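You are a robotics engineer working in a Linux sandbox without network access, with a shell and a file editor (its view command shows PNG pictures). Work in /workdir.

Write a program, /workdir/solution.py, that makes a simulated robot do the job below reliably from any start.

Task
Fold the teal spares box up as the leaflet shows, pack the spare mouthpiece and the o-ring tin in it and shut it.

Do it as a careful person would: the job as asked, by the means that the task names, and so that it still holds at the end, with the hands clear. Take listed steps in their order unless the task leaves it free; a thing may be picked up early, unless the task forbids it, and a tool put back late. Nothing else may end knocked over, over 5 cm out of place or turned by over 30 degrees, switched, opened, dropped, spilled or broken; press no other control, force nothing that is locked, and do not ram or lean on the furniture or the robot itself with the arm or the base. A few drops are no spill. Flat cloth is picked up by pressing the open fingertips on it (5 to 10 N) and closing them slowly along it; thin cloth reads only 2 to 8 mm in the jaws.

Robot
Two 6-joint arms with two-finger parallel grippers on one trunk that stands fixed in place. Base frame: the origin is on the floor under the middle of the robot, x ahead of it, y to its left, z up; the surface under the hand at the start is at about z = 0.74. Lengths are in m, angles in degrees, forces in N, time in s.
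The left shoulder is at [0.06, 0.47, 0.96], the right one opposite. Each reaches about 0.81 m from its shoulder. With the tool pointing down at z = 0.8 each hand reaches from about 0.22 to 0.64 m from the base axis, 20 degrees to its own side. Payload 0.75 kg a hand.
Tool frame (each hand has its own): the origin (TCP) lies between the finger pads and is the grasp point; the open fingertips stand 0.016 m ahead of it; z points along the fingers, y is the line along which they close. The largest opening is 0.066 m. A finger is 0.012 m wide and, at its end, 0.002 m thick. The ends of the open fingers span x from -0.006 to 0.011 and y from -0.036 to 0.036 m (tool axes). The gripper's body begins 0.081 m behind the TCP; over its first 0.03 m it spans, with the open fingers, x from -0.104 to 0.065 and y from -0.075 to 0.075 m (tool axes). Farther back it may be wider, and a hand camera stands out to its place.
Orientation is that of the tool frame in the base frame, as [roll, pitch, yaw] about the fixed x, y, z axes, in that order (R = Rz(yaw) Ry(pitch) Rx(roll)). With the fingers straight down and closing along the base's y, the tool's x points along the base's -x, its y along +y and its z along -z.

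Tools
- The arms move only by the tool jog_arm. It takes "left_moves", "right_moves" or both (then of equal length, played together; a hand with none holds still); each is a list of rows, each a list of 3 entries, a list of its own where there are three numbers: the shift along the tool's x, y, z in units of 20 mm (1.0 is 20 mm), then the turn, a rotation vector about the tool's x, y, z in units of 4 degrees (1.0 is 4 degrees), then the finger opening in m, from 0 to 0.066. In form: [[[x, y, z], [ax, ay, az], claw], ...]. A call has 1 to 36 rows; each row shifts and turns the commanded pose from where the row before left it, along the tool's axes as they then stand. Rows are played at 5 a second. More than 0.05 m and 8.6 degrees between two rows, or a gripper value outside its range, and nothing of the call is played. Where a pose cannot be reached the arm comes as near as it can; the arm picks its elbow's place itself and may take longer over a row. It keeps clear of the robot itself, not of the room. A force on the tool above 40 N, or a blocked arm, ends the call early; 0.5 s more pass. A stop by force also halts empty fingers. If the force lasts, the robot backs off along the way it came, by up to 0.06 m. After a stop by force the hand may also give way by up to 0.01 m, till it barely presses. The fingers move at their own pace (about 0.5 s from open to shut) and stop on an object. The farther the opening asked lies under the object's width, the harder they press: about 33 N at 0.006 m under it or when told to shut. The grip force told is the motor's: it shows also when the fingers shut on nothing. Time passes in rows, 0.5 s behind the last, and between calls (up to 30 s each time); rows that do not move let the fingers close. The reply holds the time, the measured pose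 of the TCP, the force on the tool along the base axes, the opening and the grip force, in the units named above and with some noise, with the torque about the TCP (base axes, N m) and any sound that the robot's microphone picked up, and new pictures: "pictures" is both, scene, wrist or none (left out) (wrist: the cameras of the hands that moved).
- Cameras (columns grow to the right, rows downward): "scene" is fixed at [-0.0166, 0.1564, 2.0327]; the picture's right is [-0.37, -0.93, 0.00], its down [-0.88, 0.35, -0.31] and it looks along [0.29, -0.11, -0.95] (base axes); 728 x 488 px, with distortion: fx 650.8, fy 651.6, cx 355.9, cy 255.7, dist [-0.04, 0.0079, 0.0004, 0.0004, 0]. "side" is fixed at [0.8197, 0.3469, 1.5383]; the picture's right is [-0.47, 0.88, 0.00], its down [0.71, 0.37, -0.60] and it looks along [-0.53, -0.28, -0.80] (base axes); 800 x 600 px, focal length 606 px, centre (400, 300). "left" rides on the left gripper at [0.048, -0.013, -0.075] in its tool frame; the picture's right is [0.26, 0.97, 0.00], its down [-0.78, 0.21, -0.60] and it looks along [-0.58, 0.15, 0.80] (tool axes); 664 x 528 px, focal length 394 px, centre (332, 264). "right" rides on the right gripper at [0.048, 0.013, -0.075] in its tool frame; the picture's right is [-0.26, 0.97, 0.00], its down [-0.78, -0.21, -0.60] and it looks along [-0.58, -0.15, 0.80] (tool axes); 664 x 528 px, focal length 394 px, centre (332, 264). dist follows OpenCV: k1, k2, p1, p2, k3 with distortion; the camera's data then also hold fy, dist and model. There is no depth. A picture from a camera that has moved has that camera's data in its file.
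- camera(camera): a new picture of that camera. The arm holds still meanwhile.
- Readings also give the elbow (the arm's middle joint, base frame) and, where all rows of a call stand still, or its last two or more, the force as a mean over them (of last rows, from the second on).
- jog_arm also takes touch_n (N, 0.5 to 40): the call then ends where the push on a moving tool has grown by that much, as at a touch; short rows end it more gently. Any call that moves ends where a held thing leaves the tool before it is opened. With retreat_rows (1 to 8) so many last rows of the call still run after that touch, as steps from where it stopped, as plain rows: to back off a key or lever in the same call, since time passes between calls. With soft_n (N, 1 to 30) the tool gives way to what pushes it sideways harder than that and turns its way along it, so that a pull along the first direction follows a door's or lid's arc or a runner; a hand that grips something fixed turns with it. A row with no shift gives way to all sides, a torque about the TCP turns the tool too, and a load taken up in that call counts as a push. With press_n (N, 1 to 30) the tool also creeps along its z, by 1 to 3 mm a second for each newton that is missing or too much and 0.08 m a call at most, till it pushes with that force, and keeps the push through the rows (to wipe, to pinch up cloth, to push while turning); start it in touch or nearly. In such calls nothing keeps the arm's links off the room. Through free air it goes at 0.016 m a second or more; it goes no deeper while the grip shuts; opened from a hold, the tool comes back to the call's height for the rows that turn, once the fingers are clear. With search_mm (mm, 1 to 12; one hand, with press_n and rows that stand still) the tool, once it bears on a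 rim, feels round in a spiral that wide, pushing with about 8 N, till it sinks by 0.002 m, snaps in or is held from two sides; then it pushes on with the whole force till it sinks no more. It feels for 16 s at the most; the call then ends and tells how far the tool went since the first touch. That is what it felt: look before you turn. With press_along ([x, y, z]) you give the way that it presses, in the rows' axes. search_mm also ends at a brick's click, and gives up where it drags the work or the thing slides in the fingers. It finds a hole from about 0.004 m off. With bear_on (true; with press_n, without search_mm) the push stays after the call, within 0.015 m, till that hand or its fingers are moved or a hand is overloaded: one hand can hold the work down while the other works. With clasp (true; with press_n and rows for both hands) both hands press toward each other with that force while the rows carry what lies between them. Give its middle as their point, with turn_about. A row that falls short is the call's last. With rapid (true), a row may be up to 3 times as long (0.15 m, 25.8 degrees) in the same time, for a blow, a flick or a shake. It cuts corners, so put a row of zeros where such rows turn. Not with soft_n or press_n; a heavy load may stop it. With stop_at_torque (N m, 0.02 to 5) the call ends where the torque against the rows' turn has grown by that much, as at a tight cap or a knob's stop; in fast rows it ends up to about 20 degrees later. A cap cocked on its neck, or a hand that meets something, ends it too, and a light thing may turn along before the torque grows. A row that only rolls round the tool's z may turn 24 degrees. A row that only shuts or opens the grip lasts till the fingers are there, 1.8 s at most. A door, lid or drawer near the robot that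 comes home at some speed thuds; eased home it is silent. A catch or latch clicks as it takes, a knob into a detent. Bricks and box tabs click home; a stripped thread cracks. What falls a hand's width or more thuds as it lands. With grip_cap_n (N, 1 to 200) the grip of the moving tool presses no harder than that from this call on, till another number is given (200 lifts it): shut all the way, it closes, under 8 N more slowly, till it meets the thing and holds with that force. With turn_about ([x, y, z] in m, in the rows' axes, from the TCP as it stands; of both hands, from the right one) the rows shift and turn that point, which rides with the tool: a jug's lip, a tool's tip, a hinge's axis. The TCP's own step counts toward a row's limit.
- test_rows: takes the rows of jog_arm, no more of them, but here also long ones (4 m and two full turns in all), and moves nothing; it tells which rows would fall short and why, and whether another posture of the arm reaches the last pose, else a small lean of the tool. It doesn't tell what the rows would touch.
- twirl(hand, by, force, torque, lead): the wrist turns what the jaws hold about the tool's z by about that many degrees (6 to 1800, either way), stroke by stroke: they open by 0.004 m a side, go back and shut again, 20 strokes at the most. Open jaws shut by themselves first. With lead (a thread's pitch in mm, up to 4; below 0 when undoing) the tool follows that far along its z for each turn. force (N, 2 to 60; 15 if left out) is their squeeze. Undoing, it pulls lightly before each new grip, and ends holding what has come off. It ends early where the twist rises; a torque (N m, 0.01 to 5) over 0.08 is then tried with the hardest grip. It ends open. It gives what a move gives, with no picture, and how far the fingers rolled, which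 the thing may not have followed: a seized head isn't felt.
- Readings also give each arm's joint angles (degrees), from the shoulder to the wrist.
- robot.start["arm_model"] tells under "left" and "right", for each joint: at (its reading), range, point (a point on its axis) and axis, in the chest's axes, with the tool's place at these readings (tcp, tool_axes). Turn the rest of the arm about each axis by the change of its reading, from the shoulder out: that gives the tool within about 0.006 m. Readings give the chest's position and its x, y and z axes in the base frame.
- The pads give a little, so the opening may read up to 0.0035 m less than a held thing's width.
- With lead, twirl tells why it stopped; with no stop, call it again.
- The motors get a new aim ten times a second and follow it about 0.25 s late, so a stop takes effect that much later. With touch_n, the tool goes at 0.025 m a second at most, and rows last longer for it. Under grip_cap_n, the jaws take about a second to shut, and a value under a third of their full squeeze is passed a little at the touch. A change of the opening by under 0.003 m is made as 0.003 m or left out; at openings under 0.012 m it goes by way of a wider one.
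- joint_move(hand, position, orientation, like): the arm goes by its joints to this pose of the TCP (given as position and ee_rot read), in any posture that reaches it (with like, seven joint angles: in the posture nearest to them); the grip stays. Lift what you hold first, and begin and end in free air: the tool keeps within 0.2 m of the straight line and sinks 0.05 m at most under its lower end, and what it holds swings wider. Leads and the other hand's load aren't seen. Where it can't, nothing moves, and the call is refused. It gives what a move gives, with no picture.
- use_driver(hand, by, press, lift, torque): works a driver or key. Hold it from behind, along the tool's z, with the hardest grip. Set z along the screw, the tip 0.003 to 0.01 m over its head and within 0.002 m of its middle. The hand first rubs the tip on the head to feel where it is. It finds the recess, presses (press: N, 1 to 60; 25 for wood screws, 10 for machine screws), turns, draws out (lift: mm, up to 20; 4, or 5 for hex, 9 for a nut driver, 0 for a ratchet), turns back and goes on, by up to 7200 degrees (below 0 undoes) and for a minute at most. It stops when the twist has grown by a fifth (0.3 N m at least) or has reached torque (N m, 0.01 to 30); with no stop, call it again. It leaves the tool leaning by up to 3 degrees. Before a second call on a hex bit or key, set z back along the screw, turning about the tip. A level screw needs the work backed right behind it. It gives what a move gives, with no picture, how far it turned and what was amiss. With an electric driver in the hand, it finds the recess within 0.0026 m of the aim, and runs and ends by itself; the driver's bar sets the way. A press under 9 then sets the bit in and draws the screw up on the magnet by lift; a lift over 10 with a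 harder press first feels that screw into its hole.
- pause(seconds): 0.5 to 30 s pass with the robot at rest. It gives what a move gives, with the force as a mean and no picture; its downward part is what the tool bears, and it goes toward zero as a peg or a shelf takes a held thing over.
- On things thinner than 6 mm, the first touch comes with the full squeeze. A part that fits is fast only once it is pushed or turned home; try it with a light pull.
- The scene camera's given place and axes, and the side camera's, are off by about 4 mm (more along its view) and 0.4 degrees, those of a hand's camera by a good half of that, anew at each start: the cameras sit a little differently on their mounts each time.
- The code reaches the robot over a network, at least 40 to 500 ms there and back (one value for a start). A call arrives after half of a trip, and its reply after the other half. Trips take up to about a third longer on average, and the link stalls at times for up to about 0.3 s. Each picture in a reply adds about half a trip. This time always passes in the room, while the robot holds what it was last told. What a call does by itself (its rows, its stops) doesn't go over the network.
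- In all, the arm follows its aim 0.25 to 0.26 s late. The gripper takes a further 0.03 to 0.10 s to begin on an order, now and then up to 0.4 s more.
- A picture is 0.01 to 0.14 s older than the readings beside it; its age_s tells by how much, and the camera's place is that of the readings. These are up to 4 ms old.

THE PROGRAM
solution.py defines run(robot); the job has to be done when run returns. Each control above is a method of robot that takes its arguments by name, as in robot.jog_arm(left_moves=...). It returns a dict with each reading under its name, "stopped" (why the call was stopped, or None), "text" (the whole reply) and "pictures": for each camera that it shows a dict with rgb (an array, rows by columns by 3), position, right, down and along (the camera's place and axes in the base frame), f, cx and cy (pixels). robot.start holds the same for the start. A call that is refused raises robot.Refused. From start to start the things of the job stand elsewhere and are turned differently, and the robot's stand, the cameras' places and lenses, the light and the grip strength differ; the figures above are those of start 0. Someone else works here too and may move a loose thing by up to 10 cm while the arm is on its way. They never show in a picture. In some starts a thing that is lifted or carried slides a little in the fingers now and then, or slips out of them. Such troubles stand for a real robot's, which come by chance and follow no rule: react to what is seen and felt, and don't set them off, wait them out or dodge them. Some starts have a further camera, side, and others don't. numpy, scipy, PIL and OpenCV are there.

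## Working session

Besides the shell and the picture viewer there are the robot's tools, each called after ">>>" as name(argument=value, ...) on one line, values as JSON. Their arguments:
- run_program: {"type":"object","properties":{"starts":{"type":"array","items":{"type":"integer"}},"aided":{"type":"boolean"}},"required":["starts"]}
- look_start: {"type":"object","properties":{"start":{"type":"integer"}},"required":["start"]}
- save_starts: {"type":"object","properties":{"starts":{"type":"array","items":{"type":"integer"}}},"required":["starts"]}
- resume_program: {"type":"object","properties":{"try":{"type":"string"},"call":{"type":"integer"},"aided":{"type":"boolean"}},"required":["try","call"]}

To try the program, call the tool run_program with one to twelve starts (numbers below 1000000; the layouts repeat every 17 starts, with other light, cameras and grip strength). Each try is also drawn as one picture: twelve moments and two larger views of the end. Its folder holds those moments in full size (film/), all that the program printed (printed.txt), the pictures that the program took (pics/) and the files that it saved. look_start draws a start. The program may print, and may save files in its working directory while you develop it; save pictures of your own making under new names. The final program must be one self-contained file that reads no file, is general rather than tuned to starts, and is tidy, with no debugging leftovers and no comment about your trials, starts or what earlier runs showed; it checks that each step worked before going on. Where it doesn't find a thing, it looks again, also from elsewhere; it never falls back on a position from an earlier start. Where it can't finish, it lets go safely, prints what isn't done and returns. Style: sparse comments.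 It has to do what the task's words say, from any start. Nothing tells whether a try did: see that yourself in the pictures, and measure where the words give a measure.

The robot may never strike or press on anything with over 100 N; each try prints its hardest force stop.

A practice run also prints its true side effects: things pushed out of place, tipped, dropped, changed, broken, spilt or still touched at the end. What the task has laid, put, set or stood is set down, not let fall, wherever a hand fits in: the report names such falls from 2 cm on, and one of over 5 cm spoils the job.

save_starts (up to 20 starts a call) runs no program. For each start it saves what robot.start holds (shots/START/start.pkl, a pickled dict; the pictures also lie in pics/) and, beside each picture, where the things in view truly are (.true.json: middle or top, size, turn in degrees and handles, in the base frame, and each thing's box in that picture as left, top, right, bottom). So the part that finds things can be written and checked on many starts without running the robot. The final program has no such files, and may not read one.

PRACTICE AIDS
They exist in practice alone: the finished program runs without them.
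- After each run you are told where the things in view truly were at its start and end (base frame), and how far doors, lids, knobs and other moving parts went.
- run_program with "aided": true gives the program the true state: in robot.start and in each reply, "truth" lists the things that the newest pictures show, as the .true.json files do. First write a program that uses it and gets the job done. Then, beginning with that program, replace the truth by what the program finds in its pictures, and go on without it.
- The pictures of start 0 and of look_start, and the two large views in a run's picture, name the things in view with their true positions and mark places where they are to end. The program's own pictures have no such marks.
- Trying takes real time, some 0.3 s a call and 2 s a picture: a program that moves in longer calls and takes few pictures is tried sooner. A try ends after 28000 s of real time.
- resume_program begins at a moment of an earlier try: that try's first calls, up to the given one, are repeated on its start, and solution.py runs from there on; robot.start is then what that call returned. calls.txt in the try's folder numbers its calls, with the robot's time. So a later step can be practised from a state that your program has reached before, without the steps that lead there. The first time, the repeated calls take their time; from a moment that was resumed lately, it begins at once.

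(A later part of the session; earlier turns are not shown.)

```bash
cd /workdir && cat src/e_job.py
```

```text
# ---------------------------------------------------------------- the job

HOME = np.array([345.0, -10.0, 0.0])
LID_DOWN, LID_UP = HOME - [0, 30, 0], HOME + [0, 40, 0]
FRONT_GRIP = tip([8, -57.3, 34], turn(Y, -45) @ aim(90, 91, 90), push=-6 * Z)
ITEMS = ('mouthpiece', 'tin')


def rising(angle):
    return np.array([0.0, cos(angle), sin(angle)])


def level_tip(side, d, w, inward=0.0, up=0.0, dip=83, gap=0.0, finger=1):
    """A fingertip (1: the lower, -1: the upper) with its edge along u, d toward that hand's side of the box."""
    return tip([0, side * d, w], aim(-90 * side, dip, -90 * side), gap, side * finger, push=(0, -side * inward, up))


def side_tip(s, d, w, inward=0.0, up=0.0, gap=OPEN):
    """The corner of the outer fingertip, d toward a side wall."""
    R = turn(Y, 7 * s) @ aim(-90 * s, 50)
    return tip([s * d, s * 40, w], R, gap, 1, CORNER, (-s * inward, 0, up))


def swept(at, hinge, radius, angle, inward, along, **more):
    """The fingertip on an arc round a hinge; it pushes toward the hinge and along the arc."""
    c, s = cos(angle), sin(angle)
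    return at(hinge + radius * c, radius * s - 0.8, inward * c + along * s, along * c - inward * s, **more)


def pressing(u, v, heading, dip=50, against=(0, 0)):
    return tip([u, v, CARD - 1], aim(heading, dip), across=CORNER, push=(*against, -13))


def overbend(angle, wanted, usual):
    """Card springs back, so a fold is taken beyond its aim; farther if the usual amount just fell short."""
    return usual + 1.2 * (wanted - angle) * (angle > wanted - 14)


def flap_grip(back, lid, flap, gap=0.0, depth=18, off=0):
    return on('flap', tip([0, 271.7 - depth, off], aim(-90, 0, -90), gap), back=back, lid=lid, flap=flap)


def flap_grips(start, end):
    return [flap_grip(*angles) for angles in np.linspace(start, end, 2 + int(max(abs(np.subtract(end, start))) / 7))]


class Job(Bench):
    def __init__(self, robot):
        super().__init__(robot)
        self.pressed, self.gripping, self.taken = 0, False, 30.0

    def until(self, what, done, act, outcomes=(), tries=3):
        """Repeats an action until the pictures show that it has worked."""
        for _ in range(tries):
            if done():
                return
            try:
                self.look(*act(), 'scene', outcomes=[{}, *outcomes])
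            except Failed as trouble:
                print('%s: %s' % (what, trouble))
                self.let_go()
                self.gripping = False
                self.look_round(self.watch, self.stand_back, self.overlook, outcomes=[*outcomes, {}])
        if not done():
            raise Failed('could not ' + what)

    def lies_at(self, place, within=12):
        return (abs(self.box.place - place) < within * np.array([1, 1, 5 / 12])).all()

    def begin(self):
        self.look_round(self.stand_back, self.overlook, span=180)
        self.items = {item: self.spot(item, 'scene') for item in ITEMS}
        self.survey(2)

    def clear_way(self):
        """Sets the two spares aside if they lie where the blank or the hands will go."""
        for item, x in zip(ITEMS, (390, 330)):
            seen = self.spot(item, 'scene')
            if seen is not None:
                self.items[item] = seen

            def aside():
                return self.items.get(item) is not None and not -262 < self.items[item][1] < 300

            def move_it():
                hand = self.pick(item)
                goal = self.arms[hand].goal
                place = [x, 325 if hand == 'left' else -278, goal.p[2] - 0.5]
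                self.carry(item, hand, goal._replace(p=np.array(place)), 45)
                return hand,

            self.until('set the %s aside' % item, aside, move_it, tries=4)

    def drag(self, target):
        """Slides the open blank under two fingertips."""
        def stage():
            self.watch()
            start = self.box.place
            change = (target - start) / max(1, abs(target[2] - start[2]) / 60)
            ways = {}
            for hand, arm in self.arms.items():
                offset = np.clip(370 - start[0], -40, 40) * X + turn(Z, -change[2] / 2) @ Y * 80 * arm.side
                points = [turn(Z, t * change[2]) @ offset + np.r_[(start + t * change)[:2], TABLE + CARD - 1]
                          for t in np.linspace(0, 1, 2 + int(max(abs(change) / [6, 6, 2])))]
                pushes = [-6 * Z] + [3.5 * unit(b - a) - 6 * Z for a, b in zip(points, points[1:])]
                ways[hand] = [tip(p, aim(-90 * arm.side, 62), across=CORNER, push=f) for p, f in zip(points, pushes)]
            self.swing(**{h: shifted(way[0], 85 * Z) for h, way in ways.items()})
            self.check('scene')
            self.move(**{h: shifted(way[0], 5 * Z) for h, way in ways.items()})
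            self.move(8, **{h: [shifted(way[0], 0), way[0]] for h, way in ways.items()})
            self.move(**ways)
            lags = {h: (way[-1].p - self.arms[h].here().p) * [1, 1, 0] for h, way in ways.items()}
            self.move(4, **{h: way[-1]._replace(p=way[-1].p + np.clip(lags[h], -15, 15)) for h, way in ways.items()})
            self.box.moved_to(start + change, 8.0)
            self.watch()
            return HANDS

        self.until('slide the blank into reach', lambda: self.lies_at(target), stage, tries=9)

    def pry(self, hand, at, edge, *lifts):
        """Lands a fingertip beside a flat edge, slides it against it and lifts the edge by friction.

        Each lift but the last is held for a while; the gap that it leaves lets the fingertip in farther."""
        for lift in lifts:
            self.go(**{hand: [at(edge + 9, 15), at(edge + 5.5, 3)]})
            self.go(2, 2, **{hand: [at(edge + 4.5, 0), at(edge + 4.5, -0.5, 0, -5)]})
            self.go(2, 2, **{hand: [at(edge, -0.5, 5, -5), at(edge, -0.5, 7.5, -5)]})
            self.go(6, **{hand: lift})
            if lift is not lifts[-1]:
                self.wait(8)
                self.go(3, **{hand: [lift[-2], shifted(lift[-3], 0)]})

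    def fold_side(self, s, place):
        """A side wall has to lean inward a little; else its ear gives way when the front wall is rolled over it."""
        (hand, other), name = HANDS[::s], named('side', s)
        at, hold = partial(side_tip, s), pressing(-39 * s, 38 * s, 90 * s, 53, (4 * s, 0))

        def get_ready(d, w):
            self.drag(place)
            self.approach(**{hand: at(d, w), other: shifted(hold, 30 * Z)})
            self.hold_down(other, hold)

        def lift_edge():
            get_ready(145, 40)
            self.pry(hand, at, 135, [swept(at, 81, 54, a, 4.5, 1 + a / 20) for a in range(0, 33, 4)])
            self.go(**{hand: [at(135, 34), at(147, 34)]})
            self.rise(other, height=50)
            return hand,

        def fold():
            angle = self.box[name]
            top = min(overbend(angle, 91, 147), 156)
            way = [swept(at, 81, 42, a, 0, 2, gap=np.interp(a, [80, 110], [OPEN, 35])) for a in np.linspace(84, top, 7)]
            if angle < 45:
                get_ready(145, 40)
                self.go(**{hand: [at(143, 10), at(141, 2)]})
                way[:0] = [at(139, -0.5), at(132, -0.5, 2)] + [at(79 + 54 * cos(a), 54 * sin(a) - 11, 2, 1.5)
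                                                                for a in range(22, 71, 12)]
            else:
                get_ready(115, 85)
                way[:0] = [at(115, 42)]
            self.go(**{hand: way})
            self.wait(10)
            self.go(**{hand: [swept(at, 81, 42, 115, 0, 0, gap=45), at(81, 42), at(105, 42), at(105, 85)]})
            self.watch()
            return HANDS

        self.until('lift a side wall', lambda: self.box[name] > 2.5, lift_edge, [{name: 8}], tries=8)
        self.until('fold a side wall', lambda: self.box[name] > 87.5, fold,
                   [{name: a, named('front ear', s): -12, named('back ear', s): -12} for a in (25, 55, 90)], tries=5)

    def fold_ear(self, s, end):
        (hand, other), name = HANDS[::end], named('back ear' if end > 0 else 'front ear', s)
        hold = pressing(0, -140 * end, 90 * end)

        def grip(a, gap=0.0, w=37):
            lean = 37 * cos(min(self.box[named('side', s)], 91))
            return from_above([s * (81 + lean - 31 * sin(a)), end * (57.2 + 31 * cos(a)), w], s * end * (a - 90), gap)

        def fold():
            self.drag(HOME)
            self.approach(**{hand: grip(max(self.box[name], -6), 42, 85), other: shifted(hold, 30 * Z)})
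            angle = max(self.box[name], -6)
            top = overbend(angle, 88, 150)
            self.hold_down(other, hold)
            self.go(**{hand: [grip(angle, 42, 65), grip(angle, 42)]})
            self.grip(hand, 0)
            self.go(**{hand: [grip(a) for a in np.linspace(angle, top, 15)]})
            self.wait(8)
            self.go(**{hand: [grip(a) for a in np.linspace(top, 88, 7)]})
            self.grip(hand, 30)
            self.watch()
            return HANDS

        self.until('fold an ear', lambda: self.box[name] > 83, fold, [{name: 45}, {name: 86}], tries=4)

    def fold_front(self):
        at, hold = partial(level_tip, -1), pressing(0, 47, -90, 48)
        edge = partial(at, gap=OPEN)
        closed = {'front': 90, 'top': 90, 'inner': 90}

        def lift_edge():
            self.drag(HOME)
            self.approach(right=edge(182, 50), left=shifted(hold, 80 * Z))
            self.hold_down('left', hold._replace(push=hold.push - 4 * Y))
            lift = [swept(edge, 116, 55.5, a, 4, 0.6 + a / 60) for a in range(0, 56, 5)]
            self.pry('right', edge, 171.5, lift[:6], lift)
            self.go(right=[edge(165, 52), edge(200, 60)])
            self.rise('left')
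            return 'right',

        def roll():
            self.drag(HOME)
            self.approach(right=at(190, 50, dip=48), left=shifted(hold, 80 * Z))
            self.hold_down('left', hold)
            if self.box['front'] < 25:
                self.go(right=at(180, 6.5, dip=48))
                self.go(10, right=[at(d, w, dip=dip) for d, w, dip in (
                    (166, 7, 48), (153, 22, 43), (140, 41, 39), (122, 61, 38), (97, 76, 38), (74, 82, 38))])
                self.go(right=at(118, 66, dip=38))
            self.go(right=at(150, 40, dip=38))
            # The fingertip stays on the inner wall; sliding over a crease, it could catch in it.
            self.go(10, right=[at(132, 27, dip=37), at(122, 33, dip=35), at(109, 49, 0.5, 0.5, 33),
                               at(92, 62, 1, 0.5, 31), at(74, 70, 1, 0, 30)])
            self.go(rows=3, right=at(66, 71, 1, 0, 30, 28, -1))
            self.go(4, right=at(58, 70, 2, 0, 30, 28, -1))
            # The lower finger backs the front wall. The upper one rolls the inner wall over, from the crease
            # outward, so that the first of the two creases bends first.
            self.go(6, 3, right=[at(*row, finger=-1) for row in (
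                (48, 69, 3, -1, 32, 30), (37, 65, 3, -2, 47, 35), (28, 54, 2, -3, 67, 37),
                (25, 39, 1, -3, 84, 37), (31, 23, 0, -3, 93, 32), (40, 13, -1, -3, 97, 25))])
            self.wait(6)
            self.go(rows=8, right=at(59, 15, 0, -1, 97))
            self.grip('right', 0)
            for force in (12, 17, 21, 24, 27):
                if self.clicks < 2:
                    self.go(rows=3, right=at(59, 15, 0, -force, 97))
            self.go(right=at(59, 14, 0, -3, 97))
            self.grip('right', 26)
            self.go(right=at(70, 90, dip=90, gap=26), left=[pressing(0, 49, -90, 45)._replace(push=0 * Z),
                                                           shifted(hold, [0, 15, 90])])
            self.watch()
            return HANDS

        def press_home():
            top = from_above([0, -56, 55.5], 90, 0)
            self.approach(right=shifted(top, 35 * Z))
            self.go(right=shifted(top, 4 * Z))
            for force in (6, 15, 22)[:2 + (self.clicks < 2)]:
                self.go(3, 3, right=top._replace(push=-force * Z))
            self.watch()
            self.pressed += 1
            return HANDS

        def latch():
            if self.box['front'] > 84:
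                return press_home()
            self.clicks = self.pressed = 0
            return roll()

        self.clear_way()
        self.until('lift the front wall', lambda: sum(self.box[h] for h in closed) > 11, lift_edge,
                   [{'front': 0, 'top': 10, 'inner': 8}], tries=8)
        self.until('latch the front wall', lambda: self.box['front'] > 84 and self.pressed > (self.clicks < 2), latch,
                   [{'front': 30, 'top': 11, 'inner': 8}, {'front': 50, 'top': 50, 'inner': 55}, closed],
                   tries=8)
        self.box.lock({**closed, **{named(part, s): 90 for part in ('side', 'front ear') for s in (1, -1)}})

    def slide(self, target, **poses):
        """The right hand takes the box by its front wall and slides it; the left may go along."""
        if not self.gripping:
            self.approach(right=shifted(FRONT_GRIP, 55 * Z, 30))
            self.go(right=shifted(FRONT_GRIP, 0, 30))
            self.gripping = 3 < self.grip('right', 0) < 12
            if not self.gripping:
                raise Failed('the front wall was missed')
        if not self.lies_at(target):
            poses['right'] = FRONT_GRIP._replace(push=-Z)
            self.move(**{h: [self.world(p, place) for place in np.linspace(self.box.place, target, 10)]
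                         for h, p in poses.items()})
            self.box.moved_to(target)
        self.go(right=FRONT_GRIP)

    def lid_angles(self):
        return [self.box[h] for h in ('back', 'lid', 'flap')]

    def pinch_flap(self):
        self.approach(left=flap_grip(*self.lid_angles(), 44, -35))
        self.go(left=[flap_grip(*self.lid_angles(), 44, depth) for depth in (-15, 18)])
        self.grip('left', 0)
        return self.lid_angles()

    def leave_flap(self, *angles):
        self.grip('left', 36)
        self.go(left=flap_grip(*angles, 36, -30))
        return 'left',

    def get_under_lid(self):
        at = partial(level_tip, 1, gap=50)
        self.slide(LID_DOWN)
        self.approach(left=at(282, 60))
        if flap_grip(*self.lid_angles(), depth=-16).p[2] > 8:
            self.go(left=[at(284, 30, dip=54), at(278, 1.5, dip=54)])
            self.go(6, left=[at(262, 1.5, dip=54), at(255, 12, dip=47), at(250, 32, dip=36), at(246, 53, dip=28)])
        else:
            lift = [swept(at, 113.7, r, a, push, 1, dip=dip) for a, r, push, dip in (
                (1, 158, 4, 83), (2, 158, 4, 83), (3, 158, 4, 82), (4, 157.5, 4, 80), (7, 157, 4, 70), (10, 156, 4, 57),
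                (13, 155, 4, 45), (16, 153, 3, 37), (19, 149, 1.5, 31), (22, 143, 0, 28))]
            self.pry('left', at, 271.7, [swept(at, 113.7, 158, a, 4, 1) for a in range(1, 12, 2)], lift)
        self.look('left', 'scene', outcomes=[{}, {'back': 12, 'lid': 10, 'flap': 4}])
        if self.box['back'] + self.box['lid'] < 14:
            self.go(left=at(284, 58, dip=50))
            return None
        self.go(6, left=flap_grip(12, 10, 8, 30, off=13))
        self.go(rows=4, left=flap_grip(12, 10, 8))
        return 12, 10, 8

    def raise_back(self):
        self.slide(self.box.place)
        angles = self.pinch_flap() if self.box['back'] + self.box['lid'] > 25 else self.get_under_lid()
        if angles is None:
            return 'left',
        self.go(left=flap_grips(angles, (50, 18, 0)))
        self.slide(LID_UP, left=flap_grip(50, 18, 0))
        self.go(left=flap_grips((50, 18, 0), (84, 25, -10)))
        self.wait(6)
        self.go(left=flap_grips((84, 25, -10), (54, 60, 0)))
        self.wait(6)
        self.go(left=flap_grips((54, 60, 0), (50, 28, 0)))
        return self.leave_flap(50, 28, 0)

    def stand_lid(self):
        self.until('raise the back wall', lambda: self.box['back'] > 30 and sum(self.lid_angles()[:2]) > 60,
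                   self.raise_back, [{'back': 20, 'lid': 5, 'flap': 0}, {'back': 45, 'lid': 25, 'flap': 0}], tries=8)

    def fold_wing(self, s):
        name = named('wing', s)

        def grip(a, gap=0.0, out=0):
            pose = tip([s * 115.5, 191.7, 0], aim(-90 - 15 * s, 0, -90 * s), gap)
            return on(name, shifted(pose, -out * pose.R[:, 2]), back=self.box['back'], lid=self.box['lid'], **{name: a})

        def fold():
            self.stand_lid()
            self.slide(LID_UP)
            self.approach(left=grip(self.box[name], 44, 95))
            angle = self.box[name]
            top = overbend(angle, 88, 153)
            self.go(left=[grip(angle, 44, 70), grip(angle, 44)])
            self.grip('left', 0)
            self.go(left=[grip(a) for a in np.linspace(angle, top, 16)])
            self.wait(8)
            self.go(left=[grip(a) for a in np.linspace(top, 95, 7)])
            self.grip('left', 26)
            self.go(left=[grip(95, 26, 95), shifted(grip(95, 26, 95), [0, 70, 15]),
                          tip([0, 270, 200], aim(-90, 62), OPEN)])
            return 'left',

        self.until('fold a wing', lambda: self.box[name] > 72, fold, [{name: 45}, {name: 90}], tries=4)

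    def fold_flap(self):
        """The flap is creased only so far that it still presses on the front wall and keeps the lid shut."""
        self.slide(LID_UP)
        angles = self.pinch_flap()
        top = overbend(angles[2], 58, 108)
        self.go(left=flap_grips(angles, (20, 9, top)))
        self.wait(7)
        self.go(left=flap_grips((20, 9, top), (54, 12, 60)))
        self.wait(2)
        self.go(left=flap_grips((54, 12, 60), (40, 15, 62)))
        return self.leave_flap(40, 15, 62)

    def fold_lid(self):
        self.clear_way()
        self.stand_lid()
        for s in (1, -1):
            self.fold_wing(s)
        self.until('fold the flap', lambda: self.box['flap'] > 50, self.fold_flap,
                   [{'back': 32, 'lid': 22, 'flap': a} for a in (30, 60)])
        self.move(left=shifted(self.arms['left'].goal, 30 * Z))
        self.bring_home()

    def bring_home(self):
        def slide_it():
            self.slide(HOME)
            self.go(right=shifted(FRONT_GRIP, 0))
            self.grip('right', 30)
            self.gripping = False
            self.watch()
            return HANDS

        self.until('slide the box into reach', lambda: self.lies_at(HOME, 25) and not self.gripping, slide_it)

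    def in_box(self, item):
        """The item's u and v; infinite if it has been lost from sight."""
        if self.items.get(item) is None:
            return np.full(2, np.inf)
        return (turn(Z, -self.box.place[2]) @ (self.items[item] - self.box.place))[:2]

    def nudge(self, item):
        """Slides a thing that has fallen against a wall away from it; the jaws close along that wall."""
        u, v = self.in_box(item)
        if abs(u) - 52 > -24 - v:
            pose, shift = from_above([np.clip(u, -62, 62), np.clip(v, -7, 10), 9], 0, 56), -np.sign(u) * 25 * X
        else:
            pose, shift = from_above([np.clip(u, -32, 32), max(v, -37), 9], 90, 56), 28 * Y
        self.fly(right=shifted(pose, 70 * Z))
        self.go(6, right=pose)
        width = self.grip('right', 0, 12)
        self.go(4, right=[shifted(pose, way, 0) for way in (3 * Z, 3 * Z + shift, shift)])
        self.grip('right', min(width + 8, 56))
        self.rise('right')
        self.box.moved_to(self.box.place, 10.0)

    def pack(self, item):
        def inside():
            return (abs(self.in_box(item)) < [81, 50]).all()

        def clear():
            """Out of the way of the wings and the flap."""
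            u, v = self.in_box(item)
            return abs(u) < 52 and v > -24

        def look_in():
            self.rise('right')
            self.fly(right=from_above([0, -45, 160], 90, OPEN))
            self.items[item] = self.spot(item, 'right', self.box.place)

        def put_in():
            self.watch()
            self.check(*HANDS)
            self.bring_home()
            if self.items.get(item) is None:
                look_in()
                if inside():
                    return 'right',
                self.watch()
            u = -np.copysign(np.clip(58 - abs(self.taken), 30, 48), self.taken)
            pose = from_above([u, 3, CARD + 3], 0, 0)
            hand = self.pick(item)
            self.carry(item, hand, self.world(pose), 210 if hand == 'left' else 90)
            return hand,

        def make_room():
            self.watch()
            look_in()
            if inside() and not clear():
                self.nudge(item)
                look_in()
            return 'right',

        self.until('pack the ' + item, inside, put_in, tries=6)
        try:
            self.until('move the %s off the wall' % item, clear, make_room, tries=4)
        except Failed as trouble:
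            print('Going on: %s.' % trouble)
        self.taken = np.nan_to_num(self.in_box(item)[0], posinf=-30.0)
        self.rise('left', height=215)

    def shut(self, bend):
        """The left hand rolls the lid forward; the right steadies the box and bends the flap in by that angle."""
        hinge = np.array([0, 59.7, CARD / 2])

        def lid_tips(back, lid, on_lid=0.0, on_back=0.0):
            # The fingers stay high enough for the gripper's body to clear the table.
            radius = max(40, (54 - 54 * sin(back)) / sin(min(back + lid, 90)))
            upper = hinge + 54 * rising(back) + radius * rising(back + lid) + 1.2 * rising(back + lid - 90)
            span = upper - hinge - [0, 1.2, 41]
            dip, gap = max(np.degrees(np.arctan2(-span[1], span[2])), 22), np.linalg.norm(span)
            if back < 90:
                dip, gap = 22, np.clip(upper[2] - 38, 0, 50)
            return tip(upper, aim(-90, dip, -90), gap, -1, push=on_lid * rising(back + lid + 90) - on_back * Y)

        def right_tips(v, w, push=0 * Z):
            return tip([0, v, w], aim(90, 38), 50, push=push)

        def on_flap(lid, flap, push=0.0, radius=24, off=0):
            point = hinge + 54 * Z + 111.8 * rising(90 + lid) + radius * rising(90 + lid + flap)
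            return right_tips(*(point + (2 + off) * rising(lid + flap))[1:], push * rising(180 + lid + flap))

        self.watch()
        if self.box['back'] + self.box['lid'] < 120:
            self.bring_home()
        self.fly(right=right_tips(-110, 100), left=shifted(lid_tips(*self.lid_angles()[:2]), [0, 135, 70]))
        self.check(*HANDS)
        back, lid, flap = self.lid_angles()
        start = shifted(lid_tips(back, lid), 25 * Y)
        self.go(right=[right_tips(-80, 44), right_tips(-62.5, 44)], left=[shifted(start, 60 * Y), start])
        self.go(left=[lid_tips(*row) for row in np.linspace((back, lid, 0), (90, 34, 1.5), 9)],
                right=right_tips(-62.5, 44, 1.5 * Y))
        self.go(left=[lid_tips(90, a, 2, 2) for a in range(36, 57, 5)], right=right_tips(-62.5, 44, 3 * Y))
        self.go(left=lid_tips(90, 56, 2), right=[right_tips(-95, 50), right_tips(-100, 95), on_flap(56, flap, off=10)])
        self.go(left=lid_tips(90, 56, 1.5, 2),
                right=[on_flap(56, a, (a - flap) / 13) for a in np.linspace(flap, bend, 7)])
        tuck = [(60, 1, 24), (64, 1, 24), (68, 0, 23), (72, -2, 22), (75, -4, 21)]
        self.go(rows=2, left=[lid_tips(90, a, 4, 2) for a, _, _ in tuck],
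                right=[on_flap(a, bend + more, (bend - 60) / 13, radius) for a, more, radius in tuck])
        self.go(left=lid_tips(90, 76, 4), right=[right_tips(-75, 74), right_tips(-80, 44), right_tips(-62.5, 44)])
        self.go(left=[lid_tips(90, a, 4, 2) for a in (79, 83, 87, 90)] + [lid_tips(90, 90, 8, 2)],
                right=right_tips(-62.5, 44, 2 * Y))
        self.wait(8)
        self.go(left=[shifted(lid_tips(90, 90), shift) for shift in (0, [0, 10, 8], [0, 40, 70])],
                right=[right_tips(-62.5, 44), right_tips(-70, 44), right_tips(-110, 90)])
        self.watch()
        self.wait(5)
        return HANDS

    def steps(self):
        def sides():
            # Turned like this, the blank leaves room for a hand beside either side wall.
            place = np.array([np.clip(self.box.place[0], 338, 375), -15, 25])
            self.drag(place)
            self.survey()
            for s in (1, -1):
                self.fold_side(s, place)

        def ears():
            for end in (-1, 1):
                for s in (1, -1):
                    self.fold_ear(s, end)

        def shut():
            bends = iter((107, 113, 118, 122))
            self.until('shut the lid', lambda: sum(self.lid_angles()[:2]) > 172, lambda: self.shut(next(bends)),
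                       [{'back': 55, 'lid': 50, 'flap': 62}, {'back': 80, 'lid': 75, 'flap': 85},
                        {'back': 89, 'lid': 91, 'flap': 88}], tries=4)

        return [('find the box', self.begin), ('make room', self.clear_way), ('fold the side walls', sides),
                ('fold the ears', ears), ('latch the front wall', self.fold_front),
                ('fold the back wall, wings and flap', self.fold_lid),
                *(('pack the ' + item, partial(self.pack, item)) for item in ITEMS), ('shut the lid', shut)]


def run(robot):
    job = Job(robot)
    steps = job.steps()
    try:
        while steps:
            steps[0][1]()
            del steps[0]
        print('The box is folded, packed and shut.')
    except (Failed, robot.Refused) as trouble:
        print('Stopped: %s. Not done: %s.' % (trouble, '; '.join(what for what, _ in steps)))
        try:
            job.let_go()
        except (Failed, robot.Refused) as trouble:
            print('The hands could not be taken clear: %s.' % trouble)
```

```bash
cd /workdir && cat src/a_arm.py src/b_box.py src/d_bench.py
```

```text
"""Folds the teal spares box, packs the mouthpiece and the o-ring tin in it and shuts it."""
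import re
from collections import namedtuple
from functools import partial

import cv2
import numpy as np
from scipy.ndimage import map_coordinates
from scipy.optimize import least_squares
from scipy.spatial.transform import Rotation

# Lengths are in mm and angles in degrees; metres appear only at the robot's interface.
HANDS = ('left', 'right')
TABLE = 740.0
STAND = 208.0  # Up to this x, the robot's stand overhangs the table.
OPEN, EMPTY = 66.0, 10.0
CORNER = 8.7
Pose = namedtuple('Pose', 'p R gap push', defaults=[np.zeros(3)])


class Failed(Exception):
    pass


def unit(v):
    v = np.asarray(v, float)
    return v / np.linalg.norm(v)


def spin(vector):
    return cv2.Rodrigues(np.radians(np.asarray(vector, float)))[0]


def turn(axis, angle):
    return spin(unit(axis) * angle)


def cos(a):
    return np.cos(np.radians(a))


def sin(a):
    return np.sin(np.radians(a))


X, Y, Z = np.eye(3)


def aim(heading, dip, roll=0.0):
    """Fingers pointing along a heading and dipping; at roll 0 the camera is underneath."""
    return turn(Z, heading) @ turn(Y, dip + 90) @ turn(Z, roll)


def tip(point, R, gap=0.0, finger=0, across=3.5, push=(0, 0, 0)):
    """The pose that puts a fingertip (-1, +1 along tool y; 0: their middle) at a point."""
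    return Pose(np.asarray(point, float) - R @ [across, finger * gap / 2, 16.0], R, gap,
                np.asarray(push, float))


# ---------------------------------------------------------------- arms

UPPER, FORE, HAND, CRANK = 305.9, 300.0, 199.7, 11.3
STIFFNESS = np.array([60.0, 175.0, 150.0, 45.0, 100.0, 30.0])
LIMITS = np.array([[-174, -103, 3, -174, -104, -174], [174, 69, 177, 174, 125, 174]])


class Arm:
    """Kinematics of one arm, with the errors of its readings and its joint friction."""

    def __init__(self, name):
        self.name = name
        self.side = 1 if name == 'left' else -1
        self.signs = np.array([1, 1, 1, -self.side, 1, -self.side])
        self.shoulder = np.array([60.0, 470.0 * self.side, 960.0])
        self.error = np.zeros(12)
        self.sag = np.array([0.0, 1.05, 0.5, 0.0, 0.0, 0.0])
        self.friction = np.array([0.25, 0.68, 0.42, 0.15, 0.12, 0.35])
        self.slack, self.bent = np.zeros(6), np.zeros(6)
        self.command = self.goal = self.joints = self.read = self.angles = None
        self.unsure = True

    def inverse(self, p, R):
        w = p - HAND * R[:, 2] - self.shoulder
        d = np.linalg.norm(w)
        if d > UPPER + FORE - 2:
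            raise Failed('the %s hand cannot reach' % self.name)
        heading, rise = np.degrees([np.arctan2(w[1], w[0]), np.arcsin(w[2] / d)])
        a = np.degrees(np.arccos((UPPER ** 2 + d * d - FORE ** 2) / (2 * UPPER * d)))
        b = np.degrees(np.arccos((FORE ** 2 + d * d - UPPER ** 2) / (2 * FORE * d)))
        M = aim(heading, b - rise).T @ R
        wrist = np.degrees([np.arctan2(M[1, 2], M[0, 2]), np.arccos(np.clip(M[2, 2], -1, 1)),
                            np.arctan2(M[2, 1], -M[2, 0])])
        return np.r_[-self.side * heading, 90 - rise - a - CRANK, a + b + CRANK, wrist]

    def forward(self, q):
        heading = -self.side * q[0]
        upper, fore = aim(heading, q[1] + CRANK - 90), aim(heading, q[1] + q[2] - 90)
        R = fore @ Rotation.from_euler('ZYZ', q[3:], degrees=True).as_matrix()
        return self.shoulder + UPPER * upper[:, 2] + FORE * fore[:, 2] + HAND * R[:, 2], R

    def raised(self, pose, height):
        """The pose at no less than a height above the table; drawn toward the shoulder if that is out of reach."""
        p = np.maximum(pose.p, [-np.inf, -np.inf, TABLE + height])
        w = p - HAND * pose.R[:, 2] - self.shoulder
        excess = max(1 - np.sqrt(max(590 ** 2 - w[2] ** 2, 1)) / np.hypot(*w[:2]), 0)
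        return Pose(p - excess * w * [1, 1, 0], pose.R, pose.gap)

    def true_pose(self, q, error=None):
        e = self.error if error is None else error
        p, R = self.forward(q + e[:6])
        return p + R @ e[6:9] + e[9:], R

    def joints_for(self, pose):
        e = self.error
        return self.inverse(pose.p - pose.R @ e[6:9] - e[9:], pose.R) - e[:6]

    def take(self, reply):
        p = 1000 * np.array(reply[self.name + '_position'])
        R = Rotation.from_euler('xyz', reply[self.name + '_ee_rot'], degrees=True).as_matrix()
        self.read = Pose(p, R, 1000 * reply[self.name + '_opening'])
        self.angles = np.delete(reply[self.name + '_joint angles'], 2) * self.signs

    def here(self):
        return Pose(*self.true_pose(self.inverse(*self.read[:2])), self.read.gap)

    def restart(self):
        """After a stop the arm is told to stay where it is."""
        self.joints = self.inverse(*self.read[:2])
        self.command = self.forward(self.joints - self.sag * self.levers(self.joints))
        self.goal = self.here()._replace(gap=(self.goal or self.read).gap)
        self.slack, self.bent, self.unsure = np.zeros(6), np.zeros(6), True

    def levers(self, q):
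        elbow, fore = UPPER * sin(q[1] + CRANK), FORE * cos(q[1] + q[2] - 90)
        hand = HAND * self.forward(q)[1][:, 2] @ aim(-self.side * q[0], 0)[:, 2]
        return np.array([1, (elbow + fore + 0.15 * hand) / 450, (fore + 0.4 * hand) / 280, 1, 1, 1])

    def bend(self, q, push):
        """How far the soft joints' aims must lie ahead for the fingertips to push with that force."""
        if not push.any():
            return np.zeros(6)
        ends = [p + 16 * R[:, 2] for p, R in map(self.forward, np.vstack([q, q + 0.01 * np.eye(6)]))]
        return np.degrees((np.array(ends[1:]) - ends[0]) / np.radians(0.01) / 1000 @ push / STIFFNESS)

    def learn(self):
        """Adapts sag and friction to where a free move came to rest."""
        miss = np.clip(self.inverse(*self.read[:2]) - self.joints, -0.5, 0.5)
        self.sag += 0.2 * miss
        self.friction = np.clip(self.friction - 0.15 * miss * self.slack, 0, 1.2)

    def aim_at(self, pose):
        """The pose to command for a true pose; each joint's aim leads by its friction."""
        q = self.joints_for(pose)
        bend = self.bend(q, pose.push)
        self.slack = np.clip(self.slack + (q + bend - self.joints - self.bent) / 0.1, -1, 1)
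        lead = self.slack * self.friction - self.sag * self.levers(q)
        self.joints, self.bent, self.goal = q, bend, pose
        return self.forward(np.clip(q + bend + lead, *LIMITS))

    def row(self, pose):
        """The jog row toward a true pose; what exceeds a row's length is left to the next."""
        (p0, R0), (p, R) = self.command, self.aim_at(pose)
        shift, twist = R0.T @ (p - p0), Rotation.from_matrix(R0.T @ R).as_rotvec(degrees=True)
        shift, twist = np.array([shift, twist]) / max(1, np.linalg.norm(shift) / 49, np.linalg.norm(twist) / 8.4)
        self.command = p0 + R0 @ shift, R0 @ spin(twist)
        return [(shift / 20).tolist(), (twist / 4).tolist(), float(np.clip(pose.gap, 0, OPEN)) / 1000]


def between(a, b, t):
    twist = Rotation.from_matrix(a.R.T @ b.R).as_rotvec(degrees=True)
    return Pose(a.p + t * (b.p - a.p), a.R @ spin(t * twist), a.gap + t * (b.gap - a.gap),
                a.push + t * (b.push - a.push))


class Motion:
    def __init__(self, robot):
        self.robot = robot
        self.arms, self.clicks = {h: Arm(h) for h in HANDS}, 0
        self.take(robot.start)
        self.restart()

    def restart(self):
        for arm in self.arms.values():
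            arm.restart()

    def take(self, reply):
        self.reply = reply
        self.clicks += reply['text'].count('click')
        for arm in self.arms.values():
            arm.take(reply)

    def send(self, paths):
        before = {h: vars(self.arms[h]).copy() for h in paths}
        try:
            rows = {h + '_moves': [self.arms[h].row(p) for p in path] for h, path in paths.items()}
            self.take(self.robot.jog_arm(**rows))
        except (Failed, self.robot.Refused) as trouble:
            for hand in paths:
                vars(self.arms[hand]).update(before[hand])
            raise Failed(trouble) from None
        for hand in paths:
            if hand + ' hand out of reach' in self.reply['text'] and not self.reply['stopped']:
                self.arms[hand].restart()
                raise Failed('the %s hand fell short' % hand)
        return self.reply['stopped']

    def play(self, paths):
        """Plays the poses row by row. A call that ends because the jaws lost something is taken up again."""
        while any(paths.values()):
            stop = self.send({h: path[:36] for h, path in paths.items()})
            if not stop:
                paths = {h: path[36:] for h, path in paths.items()}
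                continue
            count = max(map(len, paths.values()))
            paths = {h: paths.get(h, [arm.goal] * count) for h, arm in self.arms.items()}
            self.restart()
            if 'left the tool' not in stop:
                raise Failed(stop)
            row = min(int(re.search(r'row (\d+)', stop).group(1)), count) - 1
            paths = {h: [between(self.arms[h].goal, path[row], t) for t in (0.3, 0.7)] + path[row:]
                     for h, path in paths.items()}

    def grip(self, hand, gap, force=200):
        """Moves the fingers alone; they press no harder than the force from now on."""
        arm = self.arms[hand]
        arm.goal = arm.goal._replace(gap=gap)
        self.take(self.robot.jog_arm(**{hand + '_moves': [[[0, 0, 0], [0, 0, 0], gap / 1000]] * 3}, grip_cap_n=force))
        if self.reply['stopped']:
            self.restart()
            raise Failed(self.reply['stopped'])
        return arm.read.gap

    def wait(self, seconds):
        self.take(self.robot.pause(seconds=seconds))

    def move(self, step=25.0, rows=1, **ways):
        """Straight lines through the given true poses, both hands in time with each other."""
        ways = {h: [w] if isinstance(w, Pose) else w for h, w in ways.items()}
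        paths = {h: [] for h in ways}
        last = {h: self.arms[h].goal for h in ways}
        for k in range(max(map(len, ways.values()))):
            target = {h: way[min(k, len(way) - 1)] for h, way in ways.items()}
            n = rows
            for h, b in target.items():
                angle = np.degrees(Rotation.from_matrix(last[h].R.T @ b.R).magnitude())
                n = max(n, int(np.ceil(max(np.linalg.norm(b.p - last[h].p) / step, angle / 6,
                                               np.linalg.norm(b.push - last[h].push) / 5) - 1e-6)))
            for h, b in target.items():
                paths[h] += [between(last[h], b, (i + 1) / n) for i in range(n)]
            last = target
        return self.play(paths)

    def swing(self, **targets):
        """Through free air, by the joints."""
        ends = {h: (self.arms[h].joints, self.arms[h].joints_for(t)) for h, t in targets.items()}
        n = 1 + int(max(np.max(abs(b - a) / [4, 4, 4, 8, 6, 8]) for a, b in ends.values()))
        ways = {h: [Pose(*self.arms[h].true_pose(a + (b - a) * t), targets[h].gap)
                    for t in np.r_[1:n, n - 0.4, n - 0.1, n] / n] for h, (a, b) in ends.items()}
        self.move(step=36, **ways)
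        for hand, pose in targets.items():
            arm = self.arms[hand]
            if arm.unsure or abs(arm.angles - arm.joints).max() > 1.5:
                self.place(hand, pose)
            arm.learn()

    def place(self, hand, pose):
        """Jog rows are relative; after this absolute move the commanded pose is known again."""
        arm = self.arms[hand]
        before = vars(arm).copy()
        p, R = arm.command = arm.aim_at(pose._replace(gap=arm.goal.gap))
        try:
            self.take(self.robot.joint_move(
                hand=hand, position=(p / 1000).tolist(), like=np.insert(arm.joints * arm.signs, 2, 0).tolist(),
                orientation=Rotation.from_matrix(R).as_euler('xyz', degrees=True).tolist()))
        except self.robot.Refused:
            vars(arm).update(before)
            return
        arm.unsure = False
        if self.reply['stopped']:
            self.restart()
            raise Failed(self.reply['stopped'])


# ---------------------------------------------------------------- the box
# Box frame: u across the box, v toward the lid, w up from the table. Names end in the sign of u.

CARD = 1.6
Panel = namedtuple('Panel', 'parent pivot axis outline')


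def make_panels():
    def strip(near, v0, far, v1):
        return [(-near, v0), (near, v0), (far, v1), (-far, v1)]

    flat = {'base': (None, (0, 0), X, strip(81, -59.6, 81, 59.6)),
            'front': ('base', (0, -59.6), -X, strip(79.4, -59.6, 79.4, -113.7)),
            'top': ('front', (0, -113.7), -X, strip(78.6, -113.7, 78.6, -118.3)),
            'inner': ('top', (0, -118.3), -X, strip(78.6, -118.3, 75.7, -171.5)),
            'back': ('base', (0, 59.6), X, strip(79.4, 59.6, 79.4, 113.7)),
            'lid': ('back', (0, 113.7), X, strip(77.5, 113.7, 77.5, 225.5)),
            'flap': ('lid', (0, 225.5), X, strip(73, 225.5, 61.4, 271.7))}
    outlines = {'side': [(81, -58), (135, -58), (135, 58), (81, 58)],
                'front ear': [(82.5, -57.2), (133.5, -57.2), (133.5, -97.5), (123.5, -117.8), (82.5, -117.8)],
                'back ear': [(82.5, 57.2), (133.5, 57.2), (133.5, 95.4), (123.5, 115.4), (82.5, 115.4)],
                'wing': [(77.5, 118), (87.9, 120.2), (100.4, 130), (112.9, 147.3), (124.3, 169.4),
                         (124.3, 202), (77.5, 220.7)]}
    for s in (1, -1):
        hinges = {'side': ('base', (81 * s, 0), -s * Y), 'front ear': (named('side', s), (0, -57.2), -X),
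                  'back ear': (named('side', s), (0, 57.2), X), 'wing': ('lid', (77.5 * s, 0), -s * Y)}
        for part, hinge in hinges.items():
            flat[named(part, s)] = hinge + ([(s * u, v) for u, v in outlines[part]],)
    panels = {}
    for name, (parent, pivot, axis, outline) in flat.items():
        outline = np.array(outline, float)
        if cv2.contourArea(outline.astype(np.float32), oriented=True) < 0:
            outline = outline[::-1]
        panels[name] = Panel(parent, np.r_[pivot, 0.0], axis, np.c_[outline, np.zeros(len(outline))])
    return panels


def named(part, s):
    return part + ('+' if s > 0 else '-')


PANELS = make_panels()
HINGES = list(PANELS)[1:]
SHAPE = 3 + len(HINGES)


def placements(shape):
    """Each panel's rotation and shift, from the box's x, y, yaw and hinge angles."""
    placed = {'base': (spin(Z * shape[2]), np.array([shape[0], shape[1], TABLE + CARD / 2]))}
    for name, angle in zip(HINGES, shape[3:]):
        panel = PANELS[name]
        R, t = placed[panel.parent]
        fold = spin(panel.axis * angle)
        placed[name] = R @ fold, t + R @ (panel.pivot - fold @ panel.pivot)
    return np.array([R for R, _ in placed.values()]), np.array([t for _, t in placed.values()])


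def first_hit(placed, origin, rays):
    """How far along each ray the box is met; inf where it is missed."""
    depth = np.full((len(PANELS), len(rays)), np.inf)
    for i, (panel, R, t) in enumerate(zip(PANELS.values(), *placed)):
        o, d = (origin - t) @ R, rays @ R
        s = -o[2] / np.where(abs(d[:, 2]) < 1e-9, 1e-9, d[:, 2])
        at = o + s[:, None] * d
        inward = np.cross(Z, np.roll(panel.outline, -1, 0) - panel.outline)
        inside = (at @ inward.T >= (inward * panel.outline).sum(1)).all(1) & (s > 0)
        depth[i, inside] = s[inside]
    return depth.min(0)


def rim_points(spacing=4.0):
    """Points along all outlines: their panel, place, direction and whether the card is cut there."""
    owner, points, ways = [], [], []
    for i, panel in enumerate(PANELS.values()):
        for a, b in zip(panel.outline, np.roll(panel.outline, -1, 0)):
            n = int(np.linalg.norm(b - a) / spacing)
            for point in np.linspace(a, b, 2 * n + 1)[1::2]:
                on_tab = point[1] < -171 and 25 < abs(point[0]) < 65
                if not on_tab:
                    owner.append(i), points.append(point), ways.append(unit(b - a))
    beyond = np.array(points) + 2 * np.cross(ways, Z) - Z
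    cut = np.isinf(first_hit(placements(np.zeros(SHAPE)), Z * (TABLE + CARD / 2 + 1), beyond))
    return np.array(owner), np.array(points), np.array(ways), cut


RIM_OWNER, RIM, RIM_WAY, RIM_CUT = rim_points()


def on(panel, pose, **angles):
    """A pose given on the flat blank, carried along with its panel."""
    R, t = (m[list(PANELS).index(panel)] for m in placements([0, 0, 0] + [angles.get(h, 0) for h in HINGES]))
    return Pose(R @ pose.p + t - TABLE * Z, R @ pose.R, pose.gap, R @ pose.push)


# ---------------------------------------------------------------- moving and looking round the box

TUBE = 29.0


def shifted(pose, shift, gap=None):
    return Pose(pose.p + shift, pose.R, pose.gap if gap is None else gap)


def from_above(point, heading, gap):
    return tip(point, aim(heading, 90), gap)


class Bench(Motion):
    """Poses are given in the frame of the box, as far as it is known."""

    def __init__(self, robot):
        super().__init__(robot)
        self.box = Tracker(self)
        self.items, self.off_centre, self.doubted = {}, np.zeros(3), False

    def world(self, pose, place=None):
        x, y, yaw = self.box.place if place is None else place
        Q = turn(Z, yaw)
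        return Pose(Q @ pose.p + [x, y, TABLE], Q @ pose.R, pose.gap, Q @ pose.push)

    def go(self, step=25.0, rows=1, **ways):
        self.move(step, rows, **{h: [self.world(p) for p in ([w] if isinstance(w, Pose) else w)]
                                 for h, w in ways.items()})

    def fly(self, **poses):
        self.swing(**{h: self.world(p) for h, p in poses.items()})

    def rise(self, *hands, height=105):
        """Takes the push off the hands and lifts them straight up, above the box's walls."""
        arms = [self.arms[h] for h in hands]
        self.move(**{arm.name: [shifted(arm.goal, 0), arm.raised(arm.goal, height)] for arm in arms})

    def approach(self, **poses):
        """Comes to the poses from above and looks once more before anything is touched."""
        self.rise(*poses)
        self.fly(**{h: shifted(p, max(105 - p.p[2], 0) * Z) for h, p in poses.items()})
        self.go(**poses)
        self.check(*[h for h, p in poses.items() if p.gap > 0] or ['scene'])

    def hold_down(self, hand, pose):
        self.go(**{hand: shifted(pose, 4 * Z)})
        self.go(4, **{hand: [shifted(pose, 0), pose]})

    def let_go(self, tries=3):
        """Opens both hands a little and takes them up and away from the box."""
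        try:
            for hand, arm in self.arms.items():
                self.move(**{hand: shifted(arm.goal, 0)})
                self.grip(hand, min(max(arm.read.gap, arm.goal.gap) + 22, OPEN))
                if arm.goal.p[2] < TABLE + 200:
                    self.move(**{hand: shifted(arm.goal, 20 * Z - 45 * arm.goal.R[:, 2])})
            self.rise(*HANDS, height=200)
        except Failed:
            if tries > 1:
                return self.let_go(tries - 1)
            for hand, arm in self.arms.items():
                self.place(hand, arm.raised(arm.goal._replace(R=aim(-90 * arm.side, 75)), 260))

    def stand_back(self):
        """Leaves the fixed camera a free view."""
        self.rise(*HANDS, height=220)
        self.swing(**{h: tip([360, 470 * arm.side, 1000], aim(0, 70), OPEN) for h, arm in self.arms.items()})

    def overlook(self):
        self.rise(*HANDS, height=220)
        self.swing(**{h: tip([360, 200 * arm.side, 980], aim(-90 * arm.side, 75), OPEN)
                      for h, arm in self.arms.items()})

    def watch(self):
        """Both hands' cameras look at the box from their sides."""
        self.rise(*HANDS, height=130)
        heights = {'left': 140 + 2.5 * min(self.box['back'], 30), 'right': 140}
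        place = np.clip(self.box.place, [270, -125, -35], [480, 105, 35])
        self.swing(**{h: self.world(tip([0, arm.side * heights[h], heights[h]], aim(-90 * arm.side, 62), OPEN), place)
                      for h, arm in self.arms.items()})

    def picture(self, camera):
        return Picture(camera, self.robot.camera(camera=camera)['pictures'][camera])

    def look(self, *cameras, outcomes=(), span=45):
        """Updates the estimate; if the pictures don't fit, all cameras seek the box anew, turned within the span."""
        pictures = {camera: self.picture(camera) for camera in cameras}
        if span < 180 and self.box.update(list(pictures.values()), outcomes):
            return
        cameras = [h for h, arm in self.arms.items() if arm.read.gap > EMPTY] + ['scene']
        pictures = {camera: pictures.get(camera) or self.picture(camera) for camera in cameras}
        before = self.box.place
        self.box.search(pictures.values() if span == 180 else [pictures['scene']], span)
        if not self.box.update(list(pictures.values()), outcomes):
            self.box.moved_to(before)
            raise Failed('the box was not recognised')

    def look_round(self, *stands, **how):
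        """Looks from one stand after another until the box is recognised."""
        for stand in stands:
            try:
                stand()
                return self.look(*HANDS, 'scene', **how)
            except Failed as trouble:
                print('Looking again: %s.' % trouble)
        raise Failed('the box was not found')

    def check(self, *cameras):
        """A view that fails twice running, though the box was found in between, is merely a poor one."""
        before, doubted, self.doubted = self.box.place, self.doubted, False
        try:
            self.look(*cameras)
        except Failed:
            if not doubted:
                self.doubted = True
                raise
        if (abs(self.box.place - before) > [20, 20, 8]).any():
            raise Failed('the box has moved')

    def survey(self, count=4):
        """Views of the flat blank from several sides tell how each arm truly stands."""
        views = [([0, 70, 140], 62, 0), ([30, 40, 80], 80, 90), ([-40, 30, 70], 50, -10), ([0, 70, 90], 42, 90)]
        self.watch()
        for hand, arm in self.arms.items():
            middle = np.r_[np.clip(self.box.place[:2], [340, -60], [400, 60]), TABLE]
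            for point, dip, roll in views[:count] + views[:1]:
                R = aim(-90 * arm.side, dip, -roll * arm.side)
                self.swing(**{hand: tip(middle + np.multiply(point, [1, arm.side, 1]), R, OPEN)})
                self.look(hand)
            self.watch()

    def spot(self, item, camera, near=None):
        picture = self.picture(camera)
        window = ((220, -520), (640, 560)) if near is None else (near[:2] - 100, near[:2] + 100)
        finder = picture.find_tin if item == 'tin' else picture.find_mouthpiece
        return finder(self.box.camera(picture), *window)

    def sightings(self, item):
        """Where it was seen last, where the fixed camera sees it, and then where the hands' cameras do."""
        yield self.items.pop(item, None)
        self.stand_back()
        yield self.spot(item, 'scene')
        for hand, arm in self.arms.items():
            for y in (380, 230, 80):
                self.stand_back()
                self.swing(**{hand: from_above([280, y * arm.side, TABLE + 230], 0, OPEN)})
                place = self.spot(item, hand)
                self.stand_back()
                yield place

    def hover(self, item, hand, place, height):
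        heading = place[2] % 180 - 180 * (hand == 'left') if item == 'mouthpiece' else 0
        self.swing(**{hand: from_above([*place[:2], TABLE + height], heading, OPEN)})
        return heading

    def pick(self, item):
        """Takes the item from above; gives the hand that holds it."""
        for place in self.sightings(item):
            if place is None:
                continue
            hand = 'left' if place[1] > self.box.place[1] else 'right'
            self.rise(hand, height=220 if self.box['back'] > 15 else 120)
            for height in (130, 70):
                self.hover(item, hand, place, height)
                place = self.spot(item, hand, place)
                if place is None:
                    break
            else:
                self.items[item] = place
                self.grasp(item, hand, place)
                return hand
        raise Failed('the %s was not found' % item)

    def grasp(self, item, hand, place):
        """The mouthpiece is taken across its tube; on the wider flange it would roll out of the jaws."""
        heading = self.hover(item, hand, place, 55)
        offsets, gap = ((12, 16), 54) if item == 'mouthpiece' else ((0,), 62)
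        for offset in offsets:
            shift = offset * turn(Z, place[2]) @ X
            pose = from_above(np.r_[place[:2], TABLE + 3.5] + shift, heading, gap)
            self.move(12, **{hand: [shifted(self.arms[hand].goal, 0, gap), shifted(pose, 35 * Z), pose]})
            self.off_centre = shift @ pose.R
            if self.grip(hand, 0, 16) < TUBE + 5 or offset == offsets[-1]:
                break
            self.grip(hand, gap)
        if self.arms[hand].read.gap < EMPTY:
            raise Failed('the %s was missed' % item)

    def carry(self, item, hand, pose, height):
        """Sets the held item down at the pose, by way of the given height, and looks where it lies."""
        arm = self.arms[hand]
        self.items[item] = None
        start, width, pose = arm.goal, arm.read.gap, shifted(pose, pose.R @ self.off_centre)
        way = [arm.raised(p, height) for p in (start, between(start, pose, 0.5), pose)]
        try:
            for target in way + [arm.raised(pose, min(height, 90)), shifted(pose, 22 * Z)]:
                self.move(15, **{hand: target})
                if arm.read.gap < EMPTY:
                    raise Failed('the %s slipped from the fingers' % item)
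            # A thing that has rolled over in the jaws hangs lower.
            self.move(8, **{hand: shifted(pose, np.clip(width - arm.read.gap, 0, 13) * Z)})
        except Failed:
            if arm.read.gap >= EMPTY:
                self.move(15, **{hand: [arm.raised(arm.goal, height), way[0], start]})
            raise
        self.grip(hand, min(arm.read.gap + 12, OPEN))
        self.rise(hand, height=90)
        self.grip(hand, OPEN)
        self.items[item] = self.spot(item, hand, pose.p)
```

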